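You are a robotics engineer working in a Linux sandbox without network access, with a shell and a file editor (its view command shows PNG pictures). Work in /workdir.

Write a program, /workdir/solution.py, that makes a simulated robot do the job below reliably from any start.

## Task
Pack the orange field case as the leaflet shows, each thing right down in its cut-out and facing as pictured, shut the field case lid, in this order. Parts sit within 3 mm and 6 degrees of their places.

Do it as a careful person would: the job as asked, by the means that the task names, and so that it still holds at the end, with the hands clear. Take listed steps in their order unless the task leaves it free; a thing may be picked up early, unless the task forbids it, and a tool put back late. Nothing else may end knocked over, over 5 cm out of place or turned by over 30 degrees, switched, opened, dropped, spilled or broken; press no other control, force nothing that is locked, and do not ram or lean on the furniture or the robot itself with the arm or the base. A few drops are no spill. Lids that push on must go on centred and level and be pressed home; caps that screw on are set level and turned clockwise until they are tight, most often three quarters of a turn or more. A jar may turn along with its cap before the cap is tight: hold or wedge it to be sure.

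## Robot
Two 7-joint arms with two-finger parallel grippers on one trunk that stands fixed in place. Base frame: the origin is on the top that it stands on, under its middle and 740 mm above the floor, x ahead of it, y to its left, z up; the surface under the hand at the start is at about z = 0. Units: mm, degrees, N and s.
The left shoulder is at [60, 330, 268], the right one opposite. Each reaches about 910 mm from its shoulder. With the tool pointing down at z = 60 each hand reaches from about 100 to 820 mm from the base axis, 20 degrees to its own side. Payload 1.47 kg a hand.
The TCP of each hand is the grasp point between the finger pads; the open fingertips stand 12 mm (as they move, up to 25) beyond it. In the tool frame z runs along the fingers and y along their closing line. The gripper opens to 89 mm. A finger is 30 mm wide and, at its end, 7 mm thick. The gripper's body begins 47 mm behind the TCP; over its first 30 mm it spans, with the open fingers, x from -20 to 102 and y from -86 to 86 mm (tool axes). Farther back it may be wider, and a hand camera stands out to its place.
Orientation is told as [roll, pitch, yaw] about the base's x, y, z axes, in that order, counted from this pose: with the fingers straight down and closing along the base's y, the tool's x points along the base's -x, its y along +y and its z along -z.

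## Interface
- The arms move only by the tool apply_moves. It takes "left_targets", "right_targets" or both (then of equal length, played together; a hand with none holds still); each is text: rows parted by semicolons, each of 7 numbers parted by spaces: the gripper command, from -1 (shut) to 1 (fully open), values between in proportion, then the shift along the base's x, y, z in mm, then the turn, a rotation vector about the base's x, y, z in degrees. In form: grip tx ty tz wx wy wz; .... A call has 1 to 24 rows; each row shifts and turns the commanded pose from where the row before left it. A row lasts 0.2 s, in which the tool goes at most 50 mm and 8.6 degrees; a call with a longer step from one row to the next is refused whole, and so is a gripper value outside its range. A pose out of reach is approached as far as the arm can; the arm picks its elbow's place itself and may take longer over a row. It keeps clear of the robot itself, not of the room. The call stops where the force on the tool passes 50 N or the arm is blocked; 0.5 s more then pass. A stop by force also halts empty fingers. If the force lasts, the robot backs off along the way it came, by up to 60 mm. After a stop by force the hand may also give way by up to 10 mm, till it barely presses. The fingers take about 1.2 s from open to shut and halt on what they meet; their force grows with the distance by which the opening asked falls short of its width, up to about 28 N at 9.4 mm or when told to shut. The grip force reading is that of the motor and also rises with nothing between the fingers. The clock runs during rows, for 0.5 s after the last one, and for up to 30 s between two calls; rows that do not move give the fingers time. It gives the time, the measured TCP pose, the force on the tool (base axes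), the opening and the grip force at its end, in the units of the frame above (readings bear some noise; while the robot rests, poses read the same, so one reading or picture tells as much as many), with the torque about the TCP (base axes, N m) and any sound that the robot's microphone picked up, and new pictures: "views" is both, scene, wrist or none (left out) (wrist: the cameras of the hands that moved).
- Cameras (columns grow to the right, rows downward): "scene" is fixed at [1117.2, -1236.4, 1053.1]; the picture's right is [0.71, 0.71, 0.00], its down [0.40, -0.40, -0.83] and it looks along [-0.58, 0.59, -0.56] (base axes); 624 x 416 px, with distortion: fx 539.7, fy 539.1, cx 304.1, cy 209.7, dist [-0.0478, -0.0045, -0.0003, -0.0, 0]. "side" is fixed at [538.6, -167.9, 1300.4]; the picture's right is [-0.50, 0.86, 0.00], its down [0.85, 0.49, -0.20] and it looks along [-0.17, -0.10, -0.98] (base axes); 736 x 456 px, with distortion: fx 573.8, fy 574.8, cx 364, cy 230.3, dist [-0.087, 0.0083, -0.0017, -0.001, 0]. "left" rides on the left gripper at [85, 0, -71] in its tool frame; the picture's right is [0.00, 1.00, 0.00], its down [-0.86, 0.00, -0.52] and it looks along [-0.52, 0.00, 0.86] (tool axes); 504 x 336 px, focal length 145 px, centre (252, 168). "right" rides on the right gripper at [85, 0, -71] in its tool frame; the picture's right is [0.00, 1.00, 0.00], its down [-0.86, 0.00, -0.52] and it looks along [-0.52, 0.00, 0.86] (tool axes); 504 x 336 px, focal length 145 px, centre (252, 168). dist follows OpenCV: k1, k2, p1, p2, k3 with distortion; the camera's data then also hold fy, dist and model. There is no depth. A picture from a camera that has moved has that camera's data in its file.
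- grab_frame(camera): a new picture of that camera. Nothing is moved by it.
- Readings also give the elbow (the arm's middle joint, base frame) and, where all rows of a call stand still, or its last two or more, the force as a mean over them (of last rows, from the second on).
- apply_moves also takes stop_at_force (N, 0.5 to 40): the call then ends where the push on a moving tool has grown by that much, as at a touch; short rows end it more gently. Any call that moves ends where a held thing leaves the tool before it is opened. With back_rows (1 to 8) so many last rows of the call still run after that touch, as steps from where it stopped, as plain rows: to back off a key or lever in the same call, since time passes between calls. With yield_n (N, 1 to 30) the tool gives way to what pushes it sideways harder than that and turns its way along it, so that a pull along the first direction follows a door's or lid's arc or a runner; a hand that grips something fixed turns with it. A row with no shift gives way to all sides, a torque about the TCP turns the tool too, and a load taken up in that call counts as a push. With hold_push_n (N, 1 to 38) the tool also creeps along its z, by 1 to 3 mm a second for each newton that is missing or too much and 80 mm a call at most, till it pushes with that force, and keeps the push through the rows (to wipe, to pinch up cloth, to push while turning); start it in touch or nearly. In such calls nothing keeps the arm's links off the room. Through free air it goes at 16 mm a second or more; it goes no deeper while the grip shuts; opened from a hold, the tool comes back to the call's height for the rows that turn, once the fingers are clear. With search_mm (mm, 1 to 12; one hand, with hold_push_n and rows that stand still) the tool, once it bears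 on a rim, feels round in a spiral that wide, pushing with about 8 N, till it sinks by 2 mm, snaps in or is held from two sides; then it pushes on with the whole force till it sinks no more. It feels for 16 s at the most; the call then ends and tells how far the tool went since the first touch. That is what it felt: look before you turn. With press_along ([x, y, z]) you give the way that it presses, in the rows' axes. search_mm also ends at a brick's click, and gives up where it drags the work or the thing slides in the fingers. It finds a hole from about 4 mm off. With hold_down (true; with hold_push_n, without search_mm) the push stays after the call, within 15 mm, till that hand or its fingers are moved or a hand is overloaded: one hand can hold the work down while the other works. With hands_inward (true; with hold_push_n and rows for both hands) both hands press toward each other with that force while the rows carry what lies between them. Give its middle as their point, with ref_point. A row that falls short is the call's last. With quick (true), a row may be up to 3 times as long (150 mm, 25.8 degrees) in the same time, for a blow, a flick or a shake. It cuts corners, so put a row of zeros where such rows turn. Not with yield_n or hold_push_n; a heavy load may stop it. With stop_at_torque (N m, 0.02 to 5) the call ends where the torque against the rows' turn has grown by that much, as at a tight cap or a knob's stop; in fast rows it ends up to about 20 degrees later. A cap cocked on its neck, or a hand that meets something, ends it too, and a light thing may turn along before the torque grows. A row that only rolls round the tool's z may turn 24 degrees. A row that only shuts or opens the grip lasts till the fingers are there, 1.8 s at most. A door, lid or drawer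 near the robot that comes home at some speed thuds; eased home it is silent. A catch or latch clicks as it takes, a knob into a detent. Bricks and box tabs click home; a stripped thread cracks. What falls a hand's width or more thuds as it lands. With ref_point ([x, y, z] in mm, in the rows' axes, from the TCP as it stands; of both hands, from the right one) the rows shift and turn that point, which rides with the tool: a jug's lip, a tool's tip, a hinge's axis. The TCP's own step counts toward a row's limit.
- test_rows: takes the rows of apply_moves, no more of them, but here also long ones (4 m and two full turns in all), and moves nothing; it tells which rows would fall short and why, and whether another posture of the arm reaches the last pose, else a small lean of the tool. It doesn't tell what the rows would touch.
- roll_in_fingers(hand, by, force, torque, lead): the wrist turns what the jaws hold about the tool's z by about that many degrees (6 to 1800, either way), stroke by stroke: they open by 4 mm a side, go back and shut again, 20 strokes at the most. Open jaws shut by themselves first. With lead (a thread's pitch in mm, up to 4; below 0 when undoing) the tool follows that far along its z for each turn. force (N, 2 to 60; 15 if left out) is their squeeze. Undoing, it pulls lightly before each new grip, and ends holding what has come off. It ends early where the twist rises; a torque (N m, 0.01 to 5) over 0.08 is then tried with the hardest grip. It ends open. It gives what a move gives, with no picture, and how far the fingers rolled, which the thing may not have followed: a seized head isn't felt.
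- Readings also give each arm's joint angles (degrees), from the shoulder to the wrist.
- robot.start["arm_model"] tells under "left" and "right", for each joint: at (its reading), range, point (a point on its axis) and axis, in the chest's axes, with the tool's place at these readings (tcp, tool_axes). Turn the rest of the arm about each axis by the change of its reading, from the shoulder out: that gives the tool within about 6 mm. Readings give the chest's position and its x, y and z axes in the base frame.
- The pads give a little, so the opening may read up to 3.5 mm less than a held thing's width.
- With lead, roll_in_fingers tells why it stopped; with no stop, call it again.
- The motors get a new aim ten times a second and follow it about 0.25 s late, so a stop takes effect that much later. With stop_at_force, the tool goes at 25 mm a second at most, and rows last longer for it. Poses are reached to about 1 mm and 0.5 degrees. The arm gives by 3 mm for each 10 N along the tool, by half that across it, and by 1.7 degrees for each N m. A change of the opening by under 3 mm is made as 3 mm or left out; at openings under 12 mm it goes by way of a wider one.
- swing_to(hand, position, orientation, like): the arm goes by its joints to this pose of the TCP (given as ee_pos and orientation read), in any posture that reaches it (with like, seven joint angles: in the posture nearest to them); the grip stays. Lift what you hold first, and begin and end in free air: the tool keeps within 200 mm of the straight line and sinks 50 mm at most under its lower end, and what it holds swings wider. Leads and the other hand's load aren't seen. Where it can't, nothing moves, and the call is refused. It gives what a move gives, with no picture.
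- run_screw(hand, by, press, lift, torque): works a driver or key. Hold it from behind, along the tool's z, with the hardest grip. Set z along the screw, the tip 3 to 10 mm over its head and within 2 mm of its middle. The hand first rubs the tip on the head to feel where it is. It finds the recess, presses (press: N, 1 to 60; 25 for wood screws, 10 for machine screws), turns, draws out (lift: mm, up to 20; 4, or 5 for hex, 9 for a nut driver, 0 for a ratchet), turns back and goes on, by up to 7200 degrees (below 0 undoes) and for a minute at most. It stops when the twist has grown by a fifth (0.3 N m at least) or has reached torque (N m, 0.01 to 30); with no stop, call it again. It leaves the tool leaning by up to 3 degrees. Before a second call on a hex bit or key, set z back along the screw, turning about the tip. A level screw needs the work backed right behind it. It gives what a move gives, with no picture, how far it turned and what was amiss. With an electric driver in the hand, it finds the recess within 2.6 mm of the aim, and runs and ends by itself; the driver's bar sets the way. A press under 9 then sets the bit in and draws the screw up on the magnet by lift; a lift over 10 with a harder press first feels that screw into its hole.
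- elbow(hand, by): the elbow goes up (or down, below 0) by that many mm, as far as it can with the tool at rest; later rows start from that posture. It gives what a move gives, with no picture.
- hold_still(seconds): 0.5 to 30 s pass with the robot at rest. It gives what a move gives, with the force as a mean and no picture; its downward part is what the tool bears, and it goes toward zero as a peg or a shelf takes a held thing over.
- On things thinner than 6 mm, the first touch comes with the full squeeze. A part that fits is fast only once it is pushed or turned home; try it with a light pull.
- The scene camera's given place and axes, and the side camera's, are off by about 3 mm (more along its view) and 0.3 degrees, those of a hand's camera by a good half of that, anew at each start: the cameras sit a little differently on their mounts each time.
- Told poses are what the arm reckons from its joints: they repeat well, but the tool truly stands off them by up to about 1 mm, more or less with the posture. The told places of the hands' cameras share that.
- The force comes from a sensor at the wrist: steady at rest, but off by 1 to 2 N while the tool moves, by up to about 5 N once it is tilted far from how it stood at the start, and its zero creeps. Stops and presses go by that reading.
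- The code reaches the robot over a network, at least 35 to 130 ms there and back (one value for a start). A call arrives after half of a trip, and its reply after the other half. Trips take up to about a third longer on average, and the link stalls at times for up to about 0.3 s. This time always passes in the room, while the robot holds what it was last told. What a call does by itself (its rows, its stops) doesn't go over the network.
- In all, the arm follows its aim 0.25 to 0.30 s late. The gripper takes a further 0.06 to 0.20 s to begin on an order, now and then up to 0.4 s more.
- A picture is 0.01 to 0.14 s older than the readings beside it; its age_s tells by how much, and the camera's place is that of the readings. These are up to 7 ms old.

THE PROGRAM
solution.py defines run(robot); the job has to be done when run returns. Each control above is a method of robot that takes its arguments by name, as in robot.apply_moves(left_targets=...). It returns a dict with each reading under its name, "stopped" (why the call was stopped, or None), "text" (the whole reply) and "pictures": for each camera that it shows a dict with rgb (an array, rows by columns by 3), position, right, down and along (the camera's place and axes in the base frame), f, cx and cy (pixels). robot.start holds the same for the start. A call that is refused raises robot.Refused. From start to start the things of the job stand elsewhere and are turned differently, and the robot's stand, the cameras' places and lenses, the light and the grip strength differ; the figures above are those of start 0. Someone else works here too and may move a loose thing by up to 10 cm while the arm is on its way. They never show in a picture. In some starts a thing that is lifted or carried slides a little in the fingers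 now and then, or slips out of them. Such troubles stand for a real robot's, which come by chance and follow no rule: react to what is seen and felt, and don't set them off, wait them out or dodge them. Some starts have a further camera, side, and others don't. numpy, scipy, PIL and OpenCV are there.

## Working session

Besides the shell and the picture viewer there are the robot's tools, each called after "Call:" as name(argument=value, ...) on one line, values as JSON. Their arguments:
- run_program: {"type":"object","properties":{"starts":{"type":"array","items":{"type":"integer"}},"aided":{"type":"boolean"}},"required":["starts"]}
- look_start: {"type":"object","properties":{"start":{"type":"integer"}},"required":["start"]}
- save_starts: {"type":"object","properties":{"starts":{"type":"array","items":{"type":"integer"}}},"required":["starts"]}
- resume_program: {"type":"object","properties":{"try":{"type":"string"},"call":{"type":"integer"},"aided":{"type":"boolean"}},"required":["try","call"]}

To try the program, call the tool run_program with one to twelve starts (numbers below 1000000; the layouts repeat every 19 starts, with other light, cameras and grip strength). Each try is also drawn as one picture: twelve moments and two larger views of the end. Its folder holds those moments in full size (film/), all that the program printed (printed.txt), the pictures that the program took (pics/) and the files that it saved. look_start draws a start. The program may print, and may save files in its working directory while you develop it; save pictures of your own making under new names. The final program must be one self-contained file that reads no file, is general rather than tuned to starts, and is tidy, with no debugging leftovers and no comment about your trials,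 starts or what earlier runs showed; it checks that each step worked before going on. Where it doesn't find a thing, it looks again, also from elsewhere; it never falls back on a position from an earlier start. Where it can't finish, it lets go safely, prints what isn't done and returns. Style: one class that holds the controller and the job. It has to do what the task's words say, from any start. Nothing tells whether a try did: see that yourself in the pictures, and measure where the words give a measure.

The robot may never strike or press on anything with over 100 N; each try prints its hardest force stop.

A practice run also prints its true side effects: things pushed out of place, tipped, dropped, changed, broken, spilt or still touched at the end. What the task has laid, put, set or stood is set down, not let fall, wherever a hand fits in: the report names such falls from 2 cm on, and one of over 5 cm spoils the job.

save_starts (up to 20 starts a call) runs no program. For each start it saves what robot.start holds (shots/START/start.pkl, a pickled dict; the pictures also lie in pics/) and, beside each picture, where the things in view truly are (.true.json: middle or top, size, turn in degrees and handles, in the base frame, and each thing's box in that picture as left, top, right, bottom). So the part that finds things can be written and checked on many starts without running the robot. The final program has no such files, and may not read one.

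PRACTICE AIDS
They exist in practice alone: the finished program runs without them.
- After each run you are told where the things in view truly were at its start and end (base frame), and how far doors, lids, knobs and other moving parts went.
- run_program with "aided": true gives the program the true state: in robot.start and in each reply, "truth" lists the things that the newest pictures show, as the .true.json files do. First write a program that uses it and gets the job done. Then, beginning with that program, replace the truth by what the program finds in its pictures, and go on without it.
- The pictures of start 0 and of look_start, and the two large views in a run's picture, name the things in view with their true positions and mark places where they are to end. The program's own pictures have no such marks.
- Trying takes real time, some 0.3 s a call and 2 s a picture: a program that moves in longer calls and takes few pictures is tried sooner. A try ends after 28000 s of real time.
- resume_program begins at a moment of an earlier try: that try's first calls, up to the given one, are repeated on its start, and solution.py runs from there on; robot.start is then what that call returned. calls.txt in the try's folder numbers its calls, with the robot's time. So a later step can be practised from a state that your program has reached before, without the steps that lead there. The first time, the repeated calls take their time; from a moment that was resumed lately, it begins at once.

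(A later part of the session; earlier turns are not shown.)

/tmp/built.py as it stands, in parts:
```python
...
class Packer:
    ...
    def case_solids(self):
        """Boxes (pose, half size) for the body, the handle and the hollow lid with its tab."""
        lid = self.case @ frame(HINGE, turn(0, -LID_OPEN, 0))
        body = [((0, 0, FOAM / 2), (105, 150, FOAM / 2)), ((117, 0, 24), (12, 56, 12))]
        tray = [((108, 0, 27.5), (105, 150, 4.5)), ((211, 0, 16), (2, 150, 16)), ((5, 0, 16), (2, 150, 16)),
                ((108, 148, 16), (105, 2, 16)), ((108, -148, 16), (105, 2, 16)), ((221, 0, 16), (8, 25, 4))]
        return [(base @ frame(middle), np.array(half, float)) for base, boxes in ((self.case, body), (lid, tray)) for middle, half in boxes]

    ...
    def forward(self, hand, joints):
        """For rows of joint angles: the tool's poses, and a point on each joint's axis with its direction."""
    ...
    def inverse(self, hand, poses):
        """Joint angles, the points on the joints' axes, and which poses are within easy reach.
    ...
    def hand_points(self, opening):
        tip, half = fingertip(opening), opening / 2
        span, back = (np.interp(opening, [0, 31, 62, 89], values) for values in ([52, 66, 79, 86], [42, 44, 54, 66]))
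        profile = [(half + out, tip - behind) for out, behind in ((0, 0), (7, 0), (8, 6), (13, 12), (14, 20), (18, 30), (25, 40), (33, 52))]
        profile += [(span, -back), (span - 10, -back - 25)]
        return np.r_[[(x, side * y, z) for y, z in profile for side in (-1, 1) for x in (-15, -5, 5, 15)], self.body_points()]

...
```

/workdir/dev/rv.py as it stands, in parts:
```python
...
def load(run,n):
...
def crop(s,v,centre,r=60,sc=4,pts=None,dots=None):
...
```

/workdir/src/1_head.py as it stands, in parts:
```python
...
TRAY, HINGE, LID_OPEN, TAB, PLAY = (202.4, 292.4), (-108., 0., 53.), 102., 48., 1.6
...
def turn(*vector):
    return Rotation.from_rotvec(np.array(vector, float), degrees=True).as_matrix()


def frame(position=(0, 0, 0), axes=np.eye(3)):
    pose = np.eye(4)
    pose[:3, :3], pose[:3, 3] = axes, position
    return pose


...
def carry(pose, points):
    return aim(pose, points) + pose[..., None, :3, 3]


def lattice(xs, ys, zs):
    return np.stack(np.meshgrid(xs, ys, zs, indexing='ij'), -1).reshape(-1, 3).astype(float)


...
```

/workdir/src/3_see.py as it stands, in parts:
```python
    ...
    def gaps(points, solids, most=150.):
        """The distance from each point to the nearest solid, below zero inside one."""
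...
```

Call:
run_program(starts=[37,39,40,41,43,51,55,42,44,45,46,47], aided=true)

```text
start 37: the program ran to its end; ended at 984 s after 696 calls; force stops 0; side effects: none; picture: runs/018_start37/film.png
truly, at the start (base frame, mm): folded travel drone middle [325.0, -525.0, 28.0], turned 90.0 degrees; spare flight pack middle [425.0, -605.0, 27.0], turned 90.0 degrees; spare flight pack middle [425.0, -553.0, 27.0], turned 90.0 degrees; spare flight pack middle [425.0, -501.0, 27.0], turned 90.0 degrees; spare flight pack middle [425.0, -449.0, 27.0], turned 90.0 degrees; green propeller box middle [315.0, 15.0, 28.0], turned 90.0 degrees; purple propeller box middle [373.0, 99.0, 28.0], turned -74.0 degrees; white action camera middle [399.0, -57.0, 30.0], turned 68.0 degrees; yellow cell checker middle [435.0, 60.0, 27.0], turned 90.0 degrees; red filter pot middle [540.0, 171.0, 14.0], turned -176.0 degrees; teal filter pot middle [438.0, 136.0, 28.0], turned 116.0 degrees; pink filter pot middle [525.0, 26.0, 28.0], turned -84.0 degrees; silver charging hub middle [526.0, -449.0, 27.0], turned 35.0 degrees; field case lid middle [268.0, -250.0, 156.0], turned to 102.0 degrees (shut 0.0, open 102.0); orange field case middle [432.0, -250.0, 31.0], turned 90.0 degrees; green kit board middle [420.0, -250.0, 5.0], turned 90.0 degrees
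truly, at the end (base frame, mm): folded travel drone middle [358.0, -327.0, 50.0], turned 90.0 degrees; spare flight pack middle [435.0, -262.0, 49.0], turned 90.0 degrees; spare flight pack middle [435.0, -300.0, 49.0], turned 90.0 degrees; spare flight pack middle [435.0, -338.0, 49.0], turned 90.0 degrees; spare flight pack middle [436.0, -376.0, 49.0], turned 90.0 degrees; green propeller box middle [340.0, -174.0, 50.0], turned 90.0 degrees; purple propeller box middle [381.0, -174.0, 50.0], turned -90.0 degrees; white action camera middle [429.0, -204.0, 52.0], turned 90.0 degrees; yellow cell checker middle [428.0, -140.0, 49.0], turned 90.0 degrees; red filter pot middle [486.0, -215.0, 50.0], turned 104.0 degrees; teal filter pot middle [486.0, -174.0, 50.0], turned 171.0 degrees; pink filter pot middle [486.0, -131.0, 50.0], turned -18.0 degrees; silver charging hub middle [502.0, -320.0, 49.0], turned -90.0 degrees; field case lid middle [422.0, -250.0, 75.0], turned to -0.0 degrees (shut 0.0, open 102.0); orange field case middle [432.0, -250.0, 31.0], turned 90.0 degrees; green kit board middle [420.0, -250.0, 5.0], turned 90.0 degrees
truly, parts that move: field case lid turns from 0 (shut) to 102 (open) degrees: 102 at the start, -0 to 102 on the way, -0 at the end
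Trying again, as the fingers lost their hold
The case is packed and its lid is latched.

start 39: the program ran to its end; ended at 1149 s after 834 calls; force stops 0; side effects: none; picture: runs/018_start39/film.png
truly, at the start (base frame, mm): folded travel drone middle [318.0, -653.0, 27.0], turned 106.0 degrees; spare flight pack middle [425.0, -605.0, 27.0], turned 90.0 degrees; spare flight pack middle [425.0, -553.0, 27.0], turned 90.0 degrees; spare flight pack middle [425.0, -501.0, 27.0], turned 90.0 degrees; spare flight pack middle [488.0, -462.0, 27.0], turned -4.0 degrees; green propeller box middle [371.0, -46.0, 28.0], turned -8.0 degrees; purple propeller box middle [428.0, 5.0, 28.0], turned -10.0 degrees; white action camera middle [559.0, 174.0, 14.0], turned -27.0 degrees; yellow cell checker middle [449.0, 107.0, 27.0], turned -31.0 degrees; red filter pot middle [579.0, -70.0, 14.0], turned 90.0 degrees; teal filter pot middle [377.0, 113.0, 28.0], turned -103.0 degrees; pink filter pot middle [497.0, -57.0, 28.0], turned -9.0 degrees; silver charging hub middle [584.0, -630.0, 11.0], turned -84.0 degrees; field case lid middle [268.0, -250.0, 156.0], turned to 102.0 degrees (shut 0.0, open 102.0); orange field case middle [432.0, -250.0, 31.0], turned 90.0 degrees; green kit board middle [420.0, -250.0, 5.0], turned 90.0 degrees
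truly, at the end (base frame, mm): folded travel drone middle [357.0, -326.0, 50.0], turned 90.0 degrees; spare flight pack middle [435.0, -262.0, 49.0], turned 91.0 degrees; spare flight pack middle [435.0, -299.0, 49.0], turned 90.0 degrees; spare flight pack middle [435.0, -338.0, 49.0], turned 91.0 degrees; spare flight pack middle [435.0, -375.0, 49.0], turned 90.0 degrees; green propeller box middle [340.0, -175.0, 50.0], turned 90.0 degrees; purple propeller box middle [380.0, -175.0, 50.0], turned 91.0 degrees; white action camera middle [428.0, -204.0, 52.0], turned 90.0 degrees; yellow cell checker middle [429.0, -140.0, 49.0], turned 90.0 degrees; red filter pot middle [486.0, -216.0, 50.0], turned -106.0 degrees; teal filter pot middle [486.0, -173.0, 50.0], turned -85.0 degrees; pink filter pot middle [486.0, -130.0, 50.0], turned -6.0 degrees; silver charging hub middle [501.0, -319.0, 49.0], turned 91.0 degrees; field case lid middle [422.0, -250.0, 75.0], turned to -0.0 degrees (shut 0.0, open 102.0); orange field case middle [432.0, -250.0, 31.0], turned 90.0 degrees; green kit board middle [420.0, -250.0, 5.0], turned 90.0 degrees
truly, parts that move: field case lid turns from 0 (shut) to 102 (open) degrees: 102 at the start, -0 to 102 on the way, -0 at the end
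The case is packed and its lid is latched.

start 40: the program ran to its end; ended at 1101 s after 746 calls; force stops 0; side effects: none; picture: runs/018_start40/film.png
truly, at the start (base frame, mm): folded travel drone middle [325.0, -525.0, 28.0], turned 90.0 degrees; spare flight pack middle [425.0, -605.0, 27.0], turned 90.0 degrees; spare flight pack middle [425.0, -553.0, 27.0], turned 90.0 degrees; spare flight pack middle [425.0, -501.0, 27.0], turned 90.0 degrees; spare flight pack middle [425.0, -449.0, 27.0], turned 90.0 degrees; green propeller box middle [315.0, 15.0, 28.0], turned 90.0 degrees; purple propeller box middle [370.0, 15.0, 28.0], turned 90.0 degrees; white action camera middle [494.0, -51.0, 30.0], turned 161.0 degrees; yellow cell checker middle [455.0, 82.0, 27.0], turned -8.0 degrees; red filter pot middle [417.0, -44.0, 28.0], turned 150.0 degrees; teal filter pot middle [244.0, 104.0, 14.0], turned -90.0 degrees; pink filter pot middle [531.0, 124.0, 28.0], turned 50.0 degrees; silver charging hub middle [587.0, -505.0, 11.0], turned -87.0 degrees; field case lid middle [268.0, -250.0, 156.0], turned to 102.0 degrees (shut 0.0, open 102.0)
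truly, at the end (base frame, mm): folded travel drone middle [357.0, -327.0, 50.0], turned 90.0 degrees; spare flight pack middle [436.0, -262.0, 49.0], turned 90.0 degrees; spare flight pack middle [435.0, -301.0, 49.0], turned 90.0 degrees; spare flight pack middle [435.0, -338.0, 49.0], turned 90.0 degrees; spare flight pack middle [436.0, -376.0, 49.0], turned 90.0 degrees; green propeller box middle [341.0, -174.0, 50.0], turned 90.0 degrees; purple propeller box middle [381.0, -174.0, 50.0], turned 90.0 degrees; white action camera middle [428.0, -204.0, 52.0], turned 91.0 degrees; yellow cell checker middle [429.0, -141.0, 49.0], turned 90.0 degrees; red filter pot middle [486.0, -215.0, 50.0], turned 86.0 degrees; teal filter pot middle [487.0, -173.0, 50.0], turned -60.0 degrees; pink filter pot middle [487.0, -130.0, 50.0], turned 90.0 degrees; silver charging hub middle [502.0, -320.0, 49.0], turned 90.0 degrees; field case lid middle [422.0, -250.0, 75.0], turned to -0.0 degrees (shut 0.0, open 102.0); orange field case middle [433.0, -250.0, 31.0], turned 90.0 degrees; green kit board middle [420.0, -250.0, 5.0], turned 90.0 degrees
truly, parts that move: field case lid turns from 0 (shut) to 102 (open) degrees: 102 at the start, -0 to 102 on the way, -0 at the end
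The case is packed and its lid is latched.

start 41: the program ran to its end; ended at 1014 s after 699 calls; force stops 0; side effects: none; picture: runs/018_start41/film.png
truly, at the start (base frame, mm): folded travel drone middle [325.0, -525.0, 28.0], turned 90.0 degrees; spare flight pack middle [425.0, -605.0, 27.0], turned 90.0 degrees; spare flight pack middle [425.0, -553.0, 27.0], turned 90.0 degrees; spare flight pack middle [425.0, -501.0, 27.0], turned 90.0 degrees; spare flight pack middle [425.0, -449.0, 27.0], turned 90.0 degrees; green propeller box middle [315.0, 15.0, 28.0], turned 90.0 degrees; purple propeller box middle [385.0, 47.0, 28.0], turned -101.0 degrees; white action camera middle [577.0, 37.0, 26.0], turned -154.0 degrees; yellow cell checker middle [456.0, 91.0, 27.0], turned 16.0 degrees; red filter pot middle [377.0, 139.0, 28.0], turned 120.0 degrees; teal filter pot middle [430.0, -52.0, 28.0], turned 104.0 degrees; pink filter pot middle [506.0, 170.0, 14.0], turned -3.0 degrees; silver charging hub middle [555.0, -584.0, 27.0], turned -176.0 degrees; field case lid middle [268.0, -250.0, 156.0], turned to 102.0 degrees (shut 0.0, open 102.0); orange field case middle [432.0, -250.0, 31.0], turned 90.0 degrees; green kit board middle [420.0, -250.0, 5.0], turned 90.0 degrees
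truly, at the end (base frame, mm): folded travel drone middle [353.0, -323.0, 50.0], turned 93.0 degrees; spare flight pack middle [426.0, -255.0, 49.0], turned 94.0 degrees; spare flight pack middle [429.0, -293.0, 49.0], turned 94.0 degrees; spare flight pack middle [431.0, -331.0, 49.0], turned 94.0 degrees; spare flight pack middle [434.0, -369.0, 49.0], turned 94.0 degrees; green propeller box middle [326.0, -173.0, 50.0], turned 94.0 degrees; purple propeller box middle [366.0, -171.0, 50.0], turned -86.0 degrees; white action camera middle [416.0, -198.0, 52.0], turned 94.0 degrees; yellow cell checker middle [412.0, -134.0, 49.0], turned 94.0 degrees; red filter pot middle [475.0, -206.0, 50.0], turned 65.0 degrees; teal filter pot middle [472.0, -163.0, 50.0], turned 102.0 degrees; pink filter pot middle [470.0, -121.0, 50.0], turned 76.0 degrees; silver charging hub middle [496.0, -309.0, 49.0], turned 94.0 degrees; field case lid middle [413.0, -244.0, 75.0], turned to -0.0 degrees (shut 0.0, open 102.0); orange field case middle [424.0, -243.0, 31.0], turned 94.0 degrees; green kit board middle [420.0, -250.0, 5.0], turned 90.0 degrees
truly, parts that move: field case lid turns from 0 (shut) to 102 (open) degrees: 102 at the start, -0 to 102 on the way, -0 at the end
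Trying again, as the fingers lost their hold
Trying again, as the fingers did not close on the purple box as they should
The case is packed and its lid is latched.

start 43: the program ran to its end; ended at 1121 s after 756 calls; force stops 0; side effects: none; picture: runs/018_start43/film.png
truly, at the start (base frame, mm): folded travel drone middle [225.0, -525.0, 28.0], turned 90.0 degrees; spare flight pack middle [325.0, -605.0, 27.0], turned 90.0 degrees; spare flight pack middle [325.0, -553.0, 27.0], turned 90.0 degrees; spare flight pack middle [325.0, -501.0, 27.0], turned 90.0 degrees; spare flight pack middle [325.0, -449.0, 27.0], turned 90.0 degrees; green propeller box middle [457.0, 177.0, 11.0], turned 178.0 degrees; purple propeller box middle [273.0, 65.0, 28.0], turned -113.0 degrees; white action camera middle [276.0, -43.0, 30.0], turned -81.0 degrees; yellow cell checker middle [335.0, 60.0, 27.0], turned 90.0 degrees; red filter pot middle [485.0, 20.0, 14.0], turned 89.0 degrees; teal filter pot middle [343.0, 130.0, 28.0], turned 73.0 degrees; pink filter pot middle [388.0, 1.0, 28.0], turned 118.0 degrees; silver charging hub middle [448.0, -496.0, 27.0], turned -104.0 degrees; field case lid middle [168.0, -250.0, 156.0], turned to 102.0 degrees (shut 0.0, open 102.0); orange field case middle [332.0, -250.0, 31.0], turned 90.0 degrees; green kit board middle [320.0, -250.0, 5.0], turned 90.0 degrees
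truly, at the end (base frame, mm): folded travel drone middle [258.0, -326.0, 50.0], turned 90.0 degrees; spare flight pack middle [336.0, -263.0, 49.0], turned 90.0 degrees; spare flight pack middle [336.0, -300.0, 49.0], turned 90.0 degrees; spare flight pack middle [335.0, -338.0, 49.0], turned 90.0 degrees; spare flight pack middle [336.0, -376.0, 49.0], turned 90.0 degrees; green propeller box middle [240.0, -174.0, 50.0], turned 90.0 degrees; purple propeller box middle [280.0, -174.0, 50.0], turned -90.0 degrees; white action camera middle [329.0, -204.0, 52.0], turned 90.0 degrees; yellow cell checker middle [328.0, -141.0, 49.0], turned 90.0 degrees; red filter pot middle [385.0, -216.0, 50.0], turned 56.0 degrees; teal filter pot middle [386.0, -174.0, 50.0], turned 117.0 degrees; pink filter pot middle [386.0, -131.0, 50.0], turned -178.0 degrees; silver charging hub middle [401.0, -320.0, 49.0], turned 90.0 degrees; field case lid middle [322.0, -250.0, 75.0], turned to -0.0 degrees (shut 0.0, open 102.0); orange field case middle [332.0, -250.0, 31.0], turned 90.0 degrees; green kit board middle [320.0, -250.0, 5.0], turned 90.0 degrees
truly, parts that move: field case lid turns from 0 (shut) to 102 (open) degrees: 102 at the start, -0 to 102 on the way, -0 at the end
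The case is packed and its lid is latched.

start 51: the program ran to its end; ended at 1169 s after 787 calls; force stops 0; side effects: none; picture: runs/018_start51/film.png
truly, at the start (base frame, mm): folded travel drone middle [325.0, -525.0, 28.0], turned 90.0 degrees; spare flight pack middle [434.0, -604.0, 27.0], turned -106.0 degrees; spare flight pack middle [425.0, -553.0, 27.0], turned 90.0 degrees; spare flight pack middle [425.0, -501.0, 27.0], turned 90.0 degrees; spare flight pack middle [403.0, -451.0, 27.0], turned 95.0 degrees; green propeller box middle [312.0, -70.0, 28.0], turned -5.0 degrees; purple propeller box middle [370.0, 15.0, 28.0], turned 90.0 degrees; white action camera middle [346.0, 100.0, 30.0], turned -170.0 degrees; yellow cell checker middle [435.0, 60.0, 27.0], turned 90.0 degrees; red filter pot middle [577.0, 67.0, 19.0], turned 15.0 degrees; teal filter pot middle [535.0, 0.0, 28.0], turned -155.0 degrees; pink filter pot middle [432.0, -16.0, 28.0], turned -117.0 degrees; silver charging hub middle [573.0, -543.0, 25.0], turned -116.0 degrees; field case lid middle [268.0, -250.0, 156.0], turned to 102.0 degrees (shut 0.0, open 102.0); field case leaflet middle [96.0, -620.0, 133.0], turned 102.0 degrees
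truly, at the end (base frame, mm): folded travel drone middle [357.0, -325.0, 50.0], turned 90.0 degrees; spare flight pack middle [434.0, -301.0, 49.0], turned 90.0 degrees; spare flight pack middle [435.0, -338.0, 49.0], turned 90.0 degrees; spare flight pack middle [435.0, -377.0, 49.0], turned 90.0 degrees; spare flight pack middle [435.0, -261.0, 49.0], turned 90.0 degrees; green propeller box middle [339.0, -174.0, 50.0], turned 90.0 degrees; purple propeller box middle [380.0, -174.0, 50.0], turned 90.0 degrees; white action camera middle [428.0, -204.0, 52.0], turned 90.0 degrees; yellow cell checker middle [428.0, -139.0, 49.0], turned 90.0 degrees; red filter pot middle [486.0, -216.0, 50.0], turned -11.0 degrees; teal filter pot middle [486.0, -174.0, 50.0], turned -100.0 degrees; pink filter pot middle [485.0, -130.0, 50.0], turned -65.0 degrees; silver charging hub middle [501.0, -320.0, 49.0], turned -90.0 degrees; field case lid middle [422.0, -250.0, 75.0], turned to -0.0 degrees (shut 0.0, open 102.0); orange field case middle [432.0, -250.0, 31.0], turned 90.0 degrees; green kit board middle [420.0, -250.0, 5.0], turned 90.0 degrees
truly, parts that move: field case lid turns from 0 (shut) to 102 (open) degrees: 102 at the start, 0 to 102 on the way, -0 at the end
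Trying again, as the fingers lost their hold
Trying again, as the pack is no longer where it was
The case is packed and its lid is latched.

start 55: the program ran to its end; ended at 1240 s after 878 calls; force stops 0; side effects: none; picture: runs/018_start55/film.png
truly, at the start (base frame, mm): folded travel drone middle [275.0, -525.0, 28.0], turned 90.0 degrees; spare flight pack middle [409.0, -607.0, 27.0], turned 111.0 degrees; spare flight pack middle [375.0, -553.0, 27.0], turned 90.0 degrees; spare flight pack middle [375.0, -501.0, 27.0], turned 90.0 degrees; spare flight pack middle [505.0, -442.0, 27.0], turned 112.0 degrees; green propeller box middle [274.0, -33.0, 28.0], turned -91.0 degrees; purple propeller box middle [320.0, 15.0, 28.0], turned 90.0 degrees; white action camera middle [542.0, 8.0, 14.0], turned 109.0 degrees; yellow cell checker middle [394.0, 4.0, 27.0], turned -160.0 degrees; red filter pot middle [411.0, 135.0, 28.0], turned -144.0 degrees; teal filter pot middle [349.0, 125.0, 28.0], turned -149.0 degrees; pink filter pot middle [533.0, 114.0, 14.0], turned 88.0 degrees; silver charging hub middle [531.0, -245.0, 18.0], turned -88.0 degrees; field case lid middle [218.0, -250.0, 156.0], turned to 102.0 degrees (shut 0.0, open 102.0); orange field case middle [382.0, -250.0, 31.0], turned 90.0 degrees; field case leaflet middle [80.0, -642.0, 133.0], turned 99.0 degrees
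truly, at the end (base frame, mm): folded travel drone middle [307.0, -326.0, 50.0], turned 90.0 degrees; spare flight pack middle [385.0, -262.0, 49.0], turned 90.0 degrees; spare flight pack middle [385.0, -300.0, 49.0], turned 90.0 degrees; spare flight pack middle [385.0, -376.0, 49.0], turned 90.0 degrees; spare flight pack middle [385.0, -338.0, 49.0], turned 90.0 degrees; green propeller box middle [290.0, -173.0, 50.0], turned -90.0 degrees; purple propeller box middle [329.0, -175.0, 50.0], turned 90.0 degrees; white action camera middle [378.0, -204.0, 52.0], turned 90.0 degrees; yellow cell checker middle [378.0, -139.0, 49.0], turned 90.0 degrees; red filter pot middle [436.0, -216.0, 50.0], turned -171.0 degrees; teal filter pot middle [436.0, -173.0, 50.0], turned -95.0 degrees; pink filter pot middle [436.0, -129.0, 50.0], turned 179.0 degrees; silver charging hub middle [451.0, -320.0, 49.0], turned -90.0 degrees; field case lid middle [372.0, -250.0, 75.0], turned to -0.0 degrees (shut 0.0, open 102.0); orange field case middle [382.0, -250.0, 31.0], turned 90.0 degrees; green kit board middle [370.0, -250.0, 5.0], turned 90.0 degrees
truly, parts that move: field case lid turns from 0 (shut) to 102 (open) degrees: 102 at the start, -0 to 102 on the way, -0 at the end
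Trying again, as the drone is no longer where it was
Trying again, as the fingers lost their hold
The case is packed and its lid is latched.

start 42: the program ran to its end; ended at 821 s after 578 calls; force stops 0; side effects: none; picture: runs/018_start42/film.png
truly, at the start (base frame, mm): folded travel drone middle [275.0, -525.0, 28.0], turned 90.0 degrees; spare flight pack middle [375.0, -605.0, 27.0], turned 90.0 degrees; spare flight pack middle [375.0, -553.0, 27.0], turned 90.0 degrees; spare flight pack middle [388.0, -500.0, 27.0], turned 107.0 degrees; spare flight pack middle [478.0, -466.0, 27.0], turned 151.0 degrees; green propeller box middle [265.0, 15.0, 28.0], turned 90.0 degrees; purple propeller box middle [334.0, 21.0, 28.0], turned 77.0 degrees; white action camera middle [520.0, -19.0, 27.0], turned 158.0 degrees; yellow cell checker middle [392.0, 107.0, 27.0], turned -72.0 degrees; red filter pot middle [530.0, 52.0, 19.0], turned -132.0 degrees; teal filter pot middle [331.0, 112.0, 28.0], turned 117.0 degrees; pink filter pot middle [461.0, 35.0, 28.0], turned -79.0 degrees; silver charging hub middle [508.0, -572.0, 27.0], turned -17.0 degrees; field case lid middle [218.0, -250.0, 156.0], turned to 102.0 degrees (shut 0.0, open 102.0); orange field case middle [382.0, -250.0, 31.0], turned 90.0 degrees; green kit board middle [370.0, -250.0, 5.0], turned 90.0 degrees
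truly, at the end (base frame, mm): folded travel drone middle [308.0, -326.0, 50.0], turned 90.0 degrees; spare flight pack middle [385.0, -263.0, 49.0], turned 90.0 degrees; spare flight pack middle [385.0, -300.0, 49.0], turned 90.0 degrees; spare flight pack middle [385.0, -376.0, 49.0], turned 90.0 degrees; spare flight pack middle [386.0, -338.0, 49.0], turned 90.0 degrees; green propeller box middle [291.0, -174.0, 50.0], turned 90.0 degrees; purple propeller box middle [331.0, -174.0, 50.0], turned 90.0 degrees; white action camera middle [379.0, -204.0, 52.0], turned 90.0 degrees; yellow cell checker middle [378.0, -141.0, 49.0], turned 90.0 degrees; red filter pot middle [436.0, -216.0, 50.0], turned -135.0 degrees; teal filter pot middle [436.0, -174.0, 50.0], turned 157.0 degrees; pink filter pot middle [437.0, -130.0, 50.0], turned -25.0 degrees; silver charging hub middle [452.0, -320.0, 49.0], turned 90.0 degrees; field case lid middle [372.0, -250.0, 75.0], turned to -0.0 degrees (shut 0.0, open 102.0); orange field case middle [382.0, -250.0, 31.0], turned 90.0 degrees; green kit board middle [370.0, -250.0, 5.0], turned 90.0 degrees
truly, parts that move: field case lid turns from 0 (shut) to 102 (open) degrees: 102 at the start, -0 to 102 on the way, -0 at the end
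The case is packed and its lid is latched.

start 44: the program ran to its end; ended at 912 s after 667 calls; force stops 0; side effects: none; picture: runs/018_start44/film.png
truly, at the start (base frame, mm): folded travel drone middle [325.0, -525.0, 28.0], turned 90.0 degrees; spare flight pack middle [425.0, -605.0, 27.0], turned 90.0 degrees; spare flight pack middle [425.0, -553.0, 27.0], turned 90.0 degrees; spare flight pack middle [425.0, -501.0, 27.0], turned 90.0 degrees; spare flight pack middle [425.0, -449.0, 27.0], turned 90.0 degrees; green propeller box middle [315.0, 15.0, 28.0], turned 90.0 degrees; purple propeller box middle [368.0, 47.0, 28.0], turned 110.0 degrees; white action camera middle [398.0, -62.0, 30.0], turned -135.0 degrees; yellow cell checker middle [447.0, 47.0, 27.0], turned 17.0 degrees; red filter pot middle [476.0, 170.0, 14.0], turned 176.0 degrees; teal filter pot middle [582.0, -77.0, 19.0], turned 94.0 degrees; pink filter pot middle [541.0, 81.0, 28.0], turned 47.0 degrees; silver charging hub middle [554.0, -461.0, 27.0], turned 117.0 degrees; field case lid middle [268.0, -250.0, 156.0], turned to 102.0 degrees (shut 0.0, open 102.0); orange field case middle [432.0, -250.0, 31.0], turned 90.0 degrees; green kit board middle [420.0, -250.0, 5.0], turned 90.0 degrees
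truly, at the end (base frame, mm): folded travel drone middle [357.0, -326.0, 50.0], turned 90.0 degrees; spare flight pack middle [436.0, -262.0, 49.0], turned 90.0 degrees; spare flight pack middle [436.0, -300.0, 49.0], turned 90.0 degrees; spare flight pack middle [435.0, -338.0, 49.0], turned 90.0 degrees; spare flight pack middle [434.0, -376.0, 49.0], turned 90.0 degrees; green propeller box middle [340.0, -174.0, 50.0], turned 90.0 degrees; purple propeller box middle [380.0, -173.0, 50.0], turned 90.0 degrees; white action camera middle [428.0, -204.0, 52.0], turned 90.0 degrees; yellow cell checker middle [428.0, -139.0, 49.0], turned 90.0 degrees; red filter pot middle [487.0, -216.0, 50.0], turned -92.0 degrees; teal filter pot middle [486.0, -173.0, 50.0], turned -175.0 degrees; pink filter pot middle [486.0, -130.0, 50.0], turned 101.0 degrees; silver charging hub middle [501.0, -320.0, 49.0], turned 90.0 degrees; field case lid middle [422.0, -250.0, 75.0], turned to -0.0 degrees (shut 0.0, open 102.0); orange field case middle [432.0, -250.0, 31.0], turned 90.0 degrees; green kit board middle [420.0, -250.0, 5.0], turned 90.0 degrees
truly, parts that move: field case lid turns from 0 (shut) to 102 (open) degrees: 102 at the start, -0 to 102 on the way, -0 at the end
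The case is packed and its lid is latched.

start 45: the program ran to its end; ended at 898 s after 617 calls; force stops 0; side effects: none; picture: runs/018_start45/film.png
truly, at the start (base frame, mm): folded travel drone middle [325.0, -525.0, 28.0], turned 90.0 degrees; spare flight pack middle [425.0, -605.0, 27.0], turned 90.0 degrees; spare flight pack middle [425.0, -553.0, 27.0], turned 90.0 degrees; spare flight pack middle [425.0, -501.0, 27.0], turned 90.0 degrees; spare flight pack middle [447.0, -447.0, 27.0], turned 53.0 degrees; green propeller box middle [365.0, -74.0, 28.0], turned 180.0 degrees; purple propeller box middle [372.0, 86.0, 28.0], turned 166.0 degrees; white action camera middle [581.0, 19.0, 25.0], turned 158.0 degrees; yellow cell checker middle [429.0, 13.0, 27.0], turned -53.0 degrees; red filter pot middle [489.0, 18.0, 28.0], turned -79.0 degrees; teal filter pot middle [515.0, 120.0, 28.0], turned 123.0 degrees; pink filter pot middle [459.0, -61.0, 28.0], turned 112.0 degrees; silver charging hub middle [578.0, -484.0, 24.0], turned 131.0 degrees; field case lid middle [268.0, -250.0, 156.0], turned to 102.0 degrees (shut 0.0, open 102.0); orange field case middle [432.0, -250.0, 31.0], turned 90.0 degrees; green kit board middle [420.0, -250.0, 5.0], turned 90.0 degrees
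truly, at the end (base frame, mm): folded travel drone middle [358.0, -325.0, 50.0], turned 90.0 degrees; spare flight pack middle [435.0, -261.0, 49.0], turned 90.0 degrees; spare flight pack middle [435.0, -300.0, 49.0], turned 90.0 degrees; spare flight pack middle [435.0, -338.0, 49.0], turned 90.0 degrees; spare flight pack middle [435.0, -377.0, 49.0], turned 90.0 degrees; green propeller box middle [341.0, -174.0, 50.0], turned -90.0 degrees; purple propeller box middle [380.0, -174.0, 50.0], turned -90.0 degrees; white action camera middle [429.0, -204.0, 52.0], turned 90.0 degrees; yellow cell checker middle [429.0, -140.0, 49.0], turned 90.0 degrees; red filter pot middle [486.0, -216.0, 50.0], turned -132.0 degrees; teal filter pot middle [486.0, -172.0, 50.0], turned 167.0 degrees; pink filter pot middle [487.0, -130.0, 50.0], turned 116.0 degrees; silver charging hub middle [501.0, -320.0, 49.0], turned 90.0 degrees; field case lid middle [422.0, -250.0, 75.0], turned to -0.0 degrees (shut 0.0, open 102.0); orange field case middle [432.0, -250.0, 31.0], turned 90.0 degrees; green kit board middle [420.0, -250.0, 5.0], turned 90.0 degrees
truly, parts that move: field case lid turns from 0 (shut) to 102 (open) degrees: 102 at the start, -0 to 102 on the way, -0 at the end
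The case is packed and its lid is latched.

start 46: the program ran to its end; ended at 1085 s after 757 calls; force stops 0; side effects: none; picture: runs/018_start46/film.png
truly, at the start (base frame, mm): folded travel drone middle [325.0, -525.0, 28.0], turned 90.0 degrees; spare flight pack middle [425.0, -605.0, 27.0], turned 90.0 degrees; spare flight pack middle [425.0, -553.0, 27.0], turned 90.0 degrees; spare flight pack middle [425.0, -501.0, 27.0], turned 90.0 degrees; spare flight pack middle [425.0, -449.0, 27.0], turned 90.0 degrees; green propeller box middle [315.0, 15.0, 28.0], turned 90.0 degrees; purple propeller box middle [370.0, 15.0, 28.0], turned 90.0 degrees; white action camera middle [580.0, -250.0, 21.0], turned 92.0 degrees; yellow cell checker middle [437.0, 89.0, 27.0], turned -97.0 degrees; red filter pot middle [369.0, 137.0, 28.0], turned 50.0 degrees; teal filter pot middle [432.0, 174.0, 14.0], turned 4.0 degrees; pink filter pot middle [594.0, 14.0, 14.0], turned -91.0 degrees; silver charging hub middle [575.0, -535.0, 24.0], turned -57.0 degrees; field case lid middle [268.0, -250.0, 156.0], turned to 102.0 degrees (shut 0.0, open 102.0); orange field case middle [432.0, -250.0, 31.0], turned 90.0 degrees
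truly, at the end (base frame, mm): folded travel drone middle [358.0, -327.0, 50.0], turned 90.0 degrees; spare flight pack middle [436.0, -262.0, 49.0], turned 90.0 degrees; spare flight pack middle [436.0, -300.0, 49.0], turned 90.0 degrees; spare flight pack middle [435.0, -338.0, 49.0], turned 90.0 degrees; spare flight pack middle [436.0, -377.0, 49.0], turned 90.0 degrees; green propeller box middle [340.0, -175.0, 50.0], turned 90.0 degrees; purple propeller box middle [381.0, -174.0, 50.0], turned 90.0 degrees; white action camera middle [429.0, -204.0, 52.0], turned 90.0 degrees; yellow cell checker middle [429.0, -140.0, 49.0], turned 91.0 degrees; red filter pot middle [487.0, -217.0, 50.0], turned -1.0 degrees; teal filter pot middle [486.0, -173.0, 50.0], turned -163.0 degrees; pink filter pot middle [487.0, -129.0, 50.0], turned 165.0 degrees; silver charging hub middle [501.0, -321.0, 49.0], turned -90.0 degrees; field case lid middle [422.0, -250.0, 75.0], turned to -0.0 degrees (shut 0.0, open 102.0); orange field case middle [433.0, -250.0, 31.0], turned 90.0 degrees; green kit board middle [420.0, -250.0, 5.0], turned 90.0 degrees
truly, parts that move: field case lid turns from 0 (shut) to 102 (open) degrees: 102 at the start, 0 to 102 on the way, -0 at the end
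Trying again, as the teal pot is no longer where it was
The case is packed and its lid is latched.

start 47: the program ran to its end; ended at 931 s after 678 calls; force stops 0; side effects: none; picture: runs/018_start47/film.png
truly, at the start (base frame, mm): folded travel drone middle [325.0, -525.0, 28.0], turned 90.0 degrees; spare flight pack middle [425.0, -605.0, 27.0], turned 90.0 degrees; spare flight pack middle [425.0, -553.0, 27.0], turned 90.0 degrees; spare flight pack middle [425.0, -501.0, 27.0], turned 90.0 degrees; spare flight pack middle [425.0, -449.0, 27.0], turned 90.0 degrees; green propeller box middle [510.0, 133.0, 28.0], turned -146.0 degrees; purple propeller box middle [370.0, 15.0, 28.0], turned 90.0 degrees; white action camera middle [435.0, -25.0, 30.0], turned 90.0 degrees; yellow cell checker middle [435.0, 60.0, 27.0], turned 90.0 degrees; red filter pot middle [491.0, 33.0, 28.0], turned -38.0 degrees; teal filter pot middle [392.0, 167.0, 14.0], turned -180.0 degrees; pink filter pot middle [578.0, -117.0, 19.0], turned 172.0 degrees; silver charging hub middle [543.0, -611.0, 27.0], turned -96.0 degrees; field case lid middle [268.0, -250.0, 156.0], turned to 102.0 degrees (shut 0.0, open 102.0); orange field case middle [432.0, -250.0, 31.0], turned 90.0 degrees; green kit board middle [420.0, -250.0, 5.0], turned 90.0 degrees
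truly, at the end (base frame, mm): folded travel drone middle [357.0, -327.0, 50.0], turned 90.0 degrees; spare flight pack middle [435.0, -261.0, 49.0], turned 90.0 degrees; spare flight pack middle [435.0, -300.0, 49.0], turned 90.0 degrees; spare flight pack middle [435.0, -338.0, 49.0], turned 90.0 degrees; spare flight pack middle [435.0, -376.0, 49.0], turned 90.0 degrees; green propeller box middle [341.0, -174.0, 50.0], turned -90.0 degrees; purple propeller box middle [381.0, -174.0, 50.0], turned 90.0 degrees; white action camera middle [428.0, -204.0, 52.0], turned 90.0 degrees; yellow cell checker middle [428.0, -140.0, 49.0], turned 90.0 degrees; red filter pot middle [486.0, -216.0, 50.0], turned -64.0 degrees; teal filter pot middle [486.0, -174.0, 50.0], turned -67.0 degrees; pink filter pot middle [486.0, -130.0, 50.0], turned -95.0 degrees; silver charging hub middle [501.0, -320.0, 49.0], turned -90.0 degrees; field case lid middle [422.0, -250.0, 75.0], turned to -0.0 degrees (shut 0.0, open 102.0); orange field case middle [432.0, -250.0, 31.0], turned 90.0 degrees; green kit board middle [420.0, -250.0, 5.0], turned 90.0 degrees
truly, parts that move: field case lid turns from 0 (shut) to 102 (open) degrees: 102 at the start, -0 to 102 on the way, -0 at the end
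The case is packed and its lid is latched.
```

```bash
cd /workdir/runs/018_start41; grep -n "case \[" log.txt | awk '{print}' | head -40; grep -n -B14 -A14 "SETBACK" log.txt | cut -c1-230
```

```text
6: 119   case [-0.14, -0.04, -0.04] 1.0
15: 166   case [0.18, -0.14, 0.03] 1.0
24: 214   case [0.0, 0.14, 0.02] 1.0
33: 260   case [-0.15, -0.13, -0.06] 1.0
42: 306   case [0.12, -0.5, 0.03] 1.0
52: 359   case [0.13, 0.41, 0.03] 1.0
61: 425   case [-0.07, 0.27, 0.04] 1.0
71: 489   case [0.05, -0.1, 0.05] 1.0
77: 548   case [-1.81, 10.08, 1.62] 0.21
78: 548   case [-8.98, 5.74, 3.64] 0.87
82: 586   case [0.2, 0.05, 0.07] 1.0
92: 640   case [-0.25, -0.05, -0.04] 1.0
101: 690   case [0.11, -0.22, 0.1] 1.0
111: 738   case [0.0, 0.09, -0.15] 1.0
120: 784   case [-0.22, -0.07, 0.04] 1.0
136: 929   case [0.13, -0.24, -0.05] 1.0
56- 366   low [0.52, 0.3, -0.1, -0.1, 0.0, 0.02] J [11, 9, -10, 134, 2, 38, 90]
57- 368   seat hub [0.03, -0.72, -0.01] 1.0 0.51 0.94 v 50
58- 393 STEP green box right w 22.0 12 from [-105.0, 265.0, 28.0] [0.0, -0.0, 1.0] [-0.0, -0.0, -90.0] to 6 [0.0, 0.0, -90.0] [0.91, 2453.81, 1.04, 1.0, 1.04] v 52
59- 406   there [0.25, 0.31, -0.0] 0.91 2371 TRUE-EST [0.4, 0.9, 0.5] y90.0 T0 v 53
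60- 416   grip [-0.46, -0.0, -0.0] at [-0.76, 29.4, 0.1] 0.83 w 21.8 TRUE-EST [0.3, 1.4, 0.5] y90.0 T0 v 54
61- 425   case [-0.07, 0.27, 0.04] 1.0
62- 426   aim [-0.48, 0.08, 28.2, 0.1, 0.2, 0.09]
63- 427   aim [-0.18, 0.08, 25.6, 0.1, 0.2, 0.09]
64- 428   aim [0.63, 0.33, 22.8, -0.2, -0.2, 0.08]
65- 432   low [0.92, 0.33, 0.1, -0.0, 0.0, -0.02] J [33, -12, -4, 158, -1, 34, -60]
66- 435   seat green box [0.59, 0.59, -0.01] 1.0 0.54 0.92 v 56
67- 450 STEP purple box right w 22.0 12 from [-35.0, 297.0, 28.0] [-0.0, -0.0, 1.0] [-0.0, 0.0, -101.0] to 7 [0.0, 0.0, -90.0] [0.98, 2452.8, 1.08, 1.0, 1.08] v 58
68- 463   there [0.25, -0.1, -0.0] 0.97 2369 TRUE-EST [0.2, 1.0, 0.5] y-101.0 T0 v 59
69- 477   grip [0.03, -0.0, 0.0] at [-0.14, 29.5, 0.1] 0.94 w 21.8 TRUE-EST [0.4, 0.9, 0.5] y-101.0 T1 v 60
70: 479 SETBACK the fingers lost their hold v 60 [-34.68, 296.95, 88.9] 0.0 [0.4, 0.2, 0.3]
71- 489   case [0.05, -0.1, 0.05] 1.0
72- 503   measure purple box [True, False] [0.92, 3801.77, 0.0, 0.0, 0.0] v 63
73- 509 STEP purple box right w 37.0 12 from [-19.0, 294.0, 30.0] [0.06, 1.0, 0.05] [-3.0, 34.0, -101.0] to ([-74.0, 280.0, 61.0], [1.0, 0.0, 0.0]) [-0.0, -52.0, 180.0] [0.83, 3606.58, 1.28, 0.0, 0.0] v 64
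74- 522   swing  [40.0, -4.0, -42.0, -2.0, 15.0, 9.0, -10.0] [4.0, 4.0, 12.0]
75- 523   there [1.02, -2.13, 0.0] 0.9 4136 TRUE-EST [0.1, 0.1, -0.5] y-99.0 T46 v 65
76: 538 SETBACK the fingers did not close on the purple box as they should v 65 [-21.28, 283.25, 59.3] 48.5 [-0.4, 0.1, -0.5]
77- 548   case [-1.81, 10.08, 1.62] 0.21
78- 548   case [-8.98, 5.74, 3.64] 0.87
79- 562 STEP purple box right w 22.0 12 from [-24.0, 296.0, 28.0] [0.0, -0.0, 1.0] [-0.0, -0.0, -98.0] to 7 [0.0, 0.0, -86.0] [0.96, 1854.95, 1.12, 1.0, 1.12] v 68
80- 569   there [0.0, 0.08, -0.0] 0.98 2365 TRUE-EST [0.5, 1.3, 0.5] y-98.0 T0 v 69
81- 578   grip [-0.31, 0.0, -0.0] at [-0.24, 29.4, -0.1] 0.85 w 21.8 TRUE-EST [-0.4, 1.6, 0.5] y-98.0 T1 v 70
82- 586   case [0.2, 0.05, 0.07] 1.0
83- 587   aim [-0.78, -0.22, 27.2, -0.11, 0.09, -0.38]
84- 588   aim [1.37, 0.33, 26.4, 0.0, 0.0, 0.32]
85- 589   aim [-0.73, -0.27, 23.3, 0.0, 0.0, -0.28]
86- 593   low [-0.23, -0.07, 0.5, 0.0, 0.0, -0.28] J [33, -8, -6, 154, -2, 34, -65]
87- 596   seat purple box [-0.29, 0.48, -0.01] 1.0 0.55 0.99 v 72
88- 606 STEP camera right w 44.0 12 from [156.0, 287.0, 25.0] [-0.25, 0.1, 0.96] [-14.0, 6.0, -67.0] to 8 [0.0, 0.0, -176.0] [0.85, 1270.3, 1.1, 0.0, 1.1] v 74
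89- 617   there [0.22, 0.84, 0.14] 0.84 1215 TRUE-EST [0.3, 0.8, 0.7] y-155.0 T14 v 75
90- 628   grip [0.77, -0.0, -0.0] at [0.43, 26.12, 0.02] 0.85 w 44.0 TRUE-EST [0.0, 0.3, 0.5] y-155.0 T15 v 76
```

```bash
cd /workdir/runs/018_start41; ls | grep -v "^v" ; grep -n -E " (50[0-9]|51[0-9]|52[0-9]|53[0-9]|54[0-9])\.[0-9]" calls.txt | cut -c1-200 | head -50; cd ../../dev; cat > g1.py <<'E'
from rv import *
for n in range(60,68):
    d=pickle.load(open('/workdir/runs/018_start41/v%03d.pkl'%n,'rb'))
    print(n,d['tag'],d['time'],[(t['name'][:14],np.round(t['centre'],1).tolist(),t['yaw']) for t in d['truth'] if 'case' in t['name'] and 'leaf' not in t['name'] and 'yaw' in t],np.round(d['now']['right_ee_pos']),np.round(d['now']['right_orientation']),np.round(d['now']['right_joint angles']))
E
python g1.py
```

```text
calls.txt
film
film.png
log.txt
pics
printed.txt
solution.py
341:341 500.6 s apply_moves
342:342 501.7 s swing_to
343:343 503.3 s apply_moves
344:344 503.5 s grab_frame
345:345 507.0 s apply_moves
346:346 509.0 s apply_moves
347:347 509.1 s grab_frame
348:348 514.7 s apply_moves
349:349 517.1 s apply_moves
350:350 518.1 s swing_to
351:351 520.3 s apply_moves
352:352 522.0 s swing_to
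353:353 523.2 s apply_moves
354:354 523.4 s grab_frame
355:355 524.5 s apply_moves
356:356 525.3 s apply_moves
357:357 526.1 s apply_moves
358:358 528.1 s apply_moves
359:359 529.8 s apply_moves
360:360 530.6 s apply_moves
361:361 531.5 s apply_moves
362:362 532.3 s apply_moves
363:363 533.1 s apply_moves
364:364 534.0 s apply_moves
365:365 535.6 s apply_moves
366:366 538.0 s apply_moves
367:367 541.0 s apply_moves
368:368 541.8 s apply_moves
369:369 544.1 s apply_moves
370:370 545.1 s swing_to
371:371 546.9 s apply_moves
372:372 548.4 s apply_moves
373:373 548.5 s grab_frame
60 pick 477.1 [('orange field c', [432.0, -250.0, 31.0], 90.0)] [385.  46.  57.] [   0.    0. -101.] [ 46.  20.   3. 122.  -2.  38. -29.]
61 look_from 489.2 [('orange field c', [432.0, -250.0, 31.0], 90.0)] [ 429. -250.  201.] [  -0.   -0. -180.] [ 24. -16. -11. 138.  -3.  58.  15.]
62 look_at 493.7 [('orange field c', [432.0, -250.0, 31.0], 90.0)] [385.  36. 108.] [ -0.   0. -90.] [ 46.  13.   2. 122.  -0.  45. -41.]
63 look_at 503.3 [('orange field c', [432.0, -250.0, 31.0], 90.0)] [385.  56. 108.] [ 0.  0. 90.] [ 54.  16.  -4. 118.   1.  46. 139.]
64 look_at 509.0 [('orange field c', [432.0, -250.0, 31.0], 90.0)] [430.  46. 107.] [ -0.   0. 180.] [ 39.  19.   7. 113.  -3.  48.  48.]
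65 still_there 523.2 [('orange field c', [432.0, -250.0, 34.0], 90.0)] [397.   5.  90.] [  -3.   34. -101.] [  36.    7.    6.  140.   74.   23. -106.]
66 look_from 548.4 [('orange field c', [423.0, -243.0, 31.0], 94.0)] [ 430. -251.  200.] [  -0.    0. -180.] [ 11. -16.   1. 138.   0.  58.  12.]
67 look_at 557.3 [('orange field c', [423.0, -243.0, 31.0], 94.0)] [274. -21. 110.] [ -0.  -0. -90.] [ 49.  -7.   6. 146.   1.  41. -36.]
```

```bash
cd /workdir/dev; cat rv.py; cat > g1.py <<'E'
from rv import *
s,v=load('018_start41',65)
d=pickle.load(open('/workdir/runs/018_start41/v065.pkl','rb'))
print([t for t in d['truth'] if 'case' in t['name']])
J=np.array(d['now']['right_joint angles'])[None]
P,L,A=s.forward('right',J)
print(np.round(L[0]),np.round(A[0],2),np.round(P[0],2))
print('plan',s.inverse('right',P)[0].round())
lid=s.case_solids()[2:]
share=np.linspace(0,1,8)[:,None]
print('fore',s.gaps(L[0,3]*share+L[0,5]*(1-share),lid).round())
print('fore45',s.gaps(L[0,4]*share+L[0,5]*(1-share),lid).round())
print('axis',s.gaps(carry(P[0],lattice([0],[0],range(-275,-100,25))),lid).round())
print('upper',s.gaps(np.linspace(L[0,1],L[0,3],13),lid).round())
print('hand',s.gaps(carry(P[0],s.hand_points(49)),s.case_solids()).min())
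print(np.round(carry(s.case@frame(HINGE,turn(0,-LID_OPEN,0)),[(213,150,0),(213,150,32),(229,25,16)])))
print(s.arms['right'])
E
python g1.py; ls /workdir/runs/018_start41/film
```

```text
from rig import *
def load(run,n):
    d=pickle.load(open('/workdir/runs/%s/v%03d.pkl'%(run,n),'rb'))
    s=load.s=getattr(load,'s',None) or Packer(types.SimpleNamespace(start=START))
    s.case,s.board,s.mount,s.white=d['case'],d['board'],d['mount'],d['white']; s.now.update(d['now'])
    s.things=[Record(**t) for t in d['things']]
    v=Record(**d['view']); v.rgb=v.rgb.astype(np.float32); v.shares=None; s.mask_gripper(v); v.tag=d['tag']; v.truth=d['truth']; v.time=d['time']
    s.held=None
    if d['held']:
        h=Record(**d['held']); c=[t for t in s.things if t.kind==h.thing and t.slot is None and t.pose is not None]
        h.thing=min(c,key=lambda t:np.linalg.norm(t.pose-h.origin)); s.held=h
    return s,v
def count(run): return len(glob.glob('/workdir/runs/%s/v*.pkl'%run))
def tags(run): return [pickle.load(open('/workdir/runs/%s/v%03d.pkl'%(run,n),'rb'))['tag'] for n in range(1,count(run)+1)]
def crop(s,v,centre,r=60,sc=4,pts=None,dots=None):
    c=np.round(s.project(v,centre)).astype(int); o=c-r
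    M=np.array([[sc,0,(.5-o[0])*sc-.5],[0,sc,(.5-o[1])*sc-.5]],float)
    im=cv2.warpAffine(255*(v.rgb/255)**.8,M,(2*r*sc,2*r*sc),flags=cv2.INTER_CUBIC).clip(0,255).astype(np.uint8)
    for P,col in ((pts,(255,0,0)),(dots,(255,255,0))):
        if P is not None:
            for p in P: cv2.circle(im,tuple(np.round((M[:,:2]@p+M[:,2])*16).astype(int)),16,col,-1,cv2.LINE_AA,4)
    return im
[{'name': 'field case lid', 'centre': [264.0, -250.0, 154.0], 'handles': [[244.0, -250.0, 264.0]], 'moves': 'turns', 'axis': [0.0, -1.0, 0.0], 'pivot': [311.0, -250.0, 53.0], 'now': 102.0, 'shut_open': [0.0, 102.0]}, {'name': 'orange field case', 'centre': [432.0, -250.0, 34.0], 'size': [300.0, 234.0, 44.0], 'yaw': 90.0, 'tilt': 1, 'foot_top_z': [9.0, 59.0]}]
[[  60. -330.  268.]
 [  60. -330.  268.]
 [  89. -309.  559.]
 [ 128. -275.  552.]
 [ 316. -106.  308.]
 [ 316. -106.  308.]
 [ 389.  -80.  213.]] [[ 0.    0.    1.  ]
 [-0.58  0.81  0.  ]
 [ 0.1   0.07  0.99]
 [-0.66  0.75  0.01]
 [ 0.4   0.37 -0.84]
 [ 0.43  0.73  0.53]
 [ 0.05  0.56 -0.82]] [[  0.16   0.99   0.05 397.38]
 [  0.81  -0.16   0.56   4.96]
 [  0.57  -0.05  -0.82  89.89]
 [  0.     0.     0.     1.  ]]
plan [[  41.    7.    0.  140.   75.   24. -106.]]
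fore [ 68.  85. 117. 147. 150. 150. 150. 150.]
fore45 [68. 68. 68. 68. 68. 68. 68. 68.]
axis [128. 122. 119. 116. 113. 112. 112.]
upper [150. 150. 150. 150. 150. 150. 150. 150. 150. 150. 150. 150. 150.]
hand 49.94339764686531
[[ 267. -101.  261.]
 [ 236. -101.  255.]
 [ 248. -226.  274.]]
{'at': [-13.27, -9.4, -10.64, 84.14, -1.73, 105.2, 155.79], 'range': [[-175.0, 175.0], [-116.0, 118.0], [-175.0, 175.0], [-3.0, 181.0], [-175.0, 175.0], [-95.0, 178.0], [-175.0, 175.0]], 'point': [[60.0, -330.0, 0.0], [60.0, -330.0, 0.0], [13.4, -319.0, 289.1], [60.7, -340.1, 297.5], [342.9, -469.8, 461.5], [342.9, -469.8, 461.5], [412.1, -500.8, 364.4]], 'axis': [[0.0, 0.0, 1.0], [0.2296, 0.9733, 0.0], [-0.159, 0.0375, 0.9866], [0.403, 0.9147, 0.0302], [0.8804, -0.3964, 0.2604], [0.4103, 0.9119, 0.0011], [-0.0012, 0.0017, -1.0]], 'slides': [False, False, False, False, False, False, False], 'tcp': [411.9, -500.6, 214.6], 'tool_axes': [[-1.0, 0.0002, 0.0012], [0.0003, 1.0, 0.0017], [-0.0012, 0.0017, -1.0]]}
00_0s.png
01_36s.png
02_92s.png
03_129s.png
04_184s.png
05_254s.png
06_353s.png
07_483s.png
08_665s.png
09_778s.png
10_910s.png
11_1014s.png
```

```bash
cd /workdir/dev; python - <<'E'
from PIL import Image
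import glob
fs=sorted(glob.glob('/workdir/runs/018_start41/film/*.png'))
im=[Image.open(f).convert('RGB') for f in fs]; print(im[0].size)
W,H=im[0].size
out=Image.new('RGB',(1500,1000))
for i,k in enumerate((3,5,6,7,8,9)):
    out.paste(im[k].crop((int(W*.25),int(H*.05),int(W*.75),int(H*.8))).resize((500,500),Image.LANCZOS),((i%3)*500,(i//3)*500))
out.save('/tmp/a.png')
E
```

```text
(640, 400)
```

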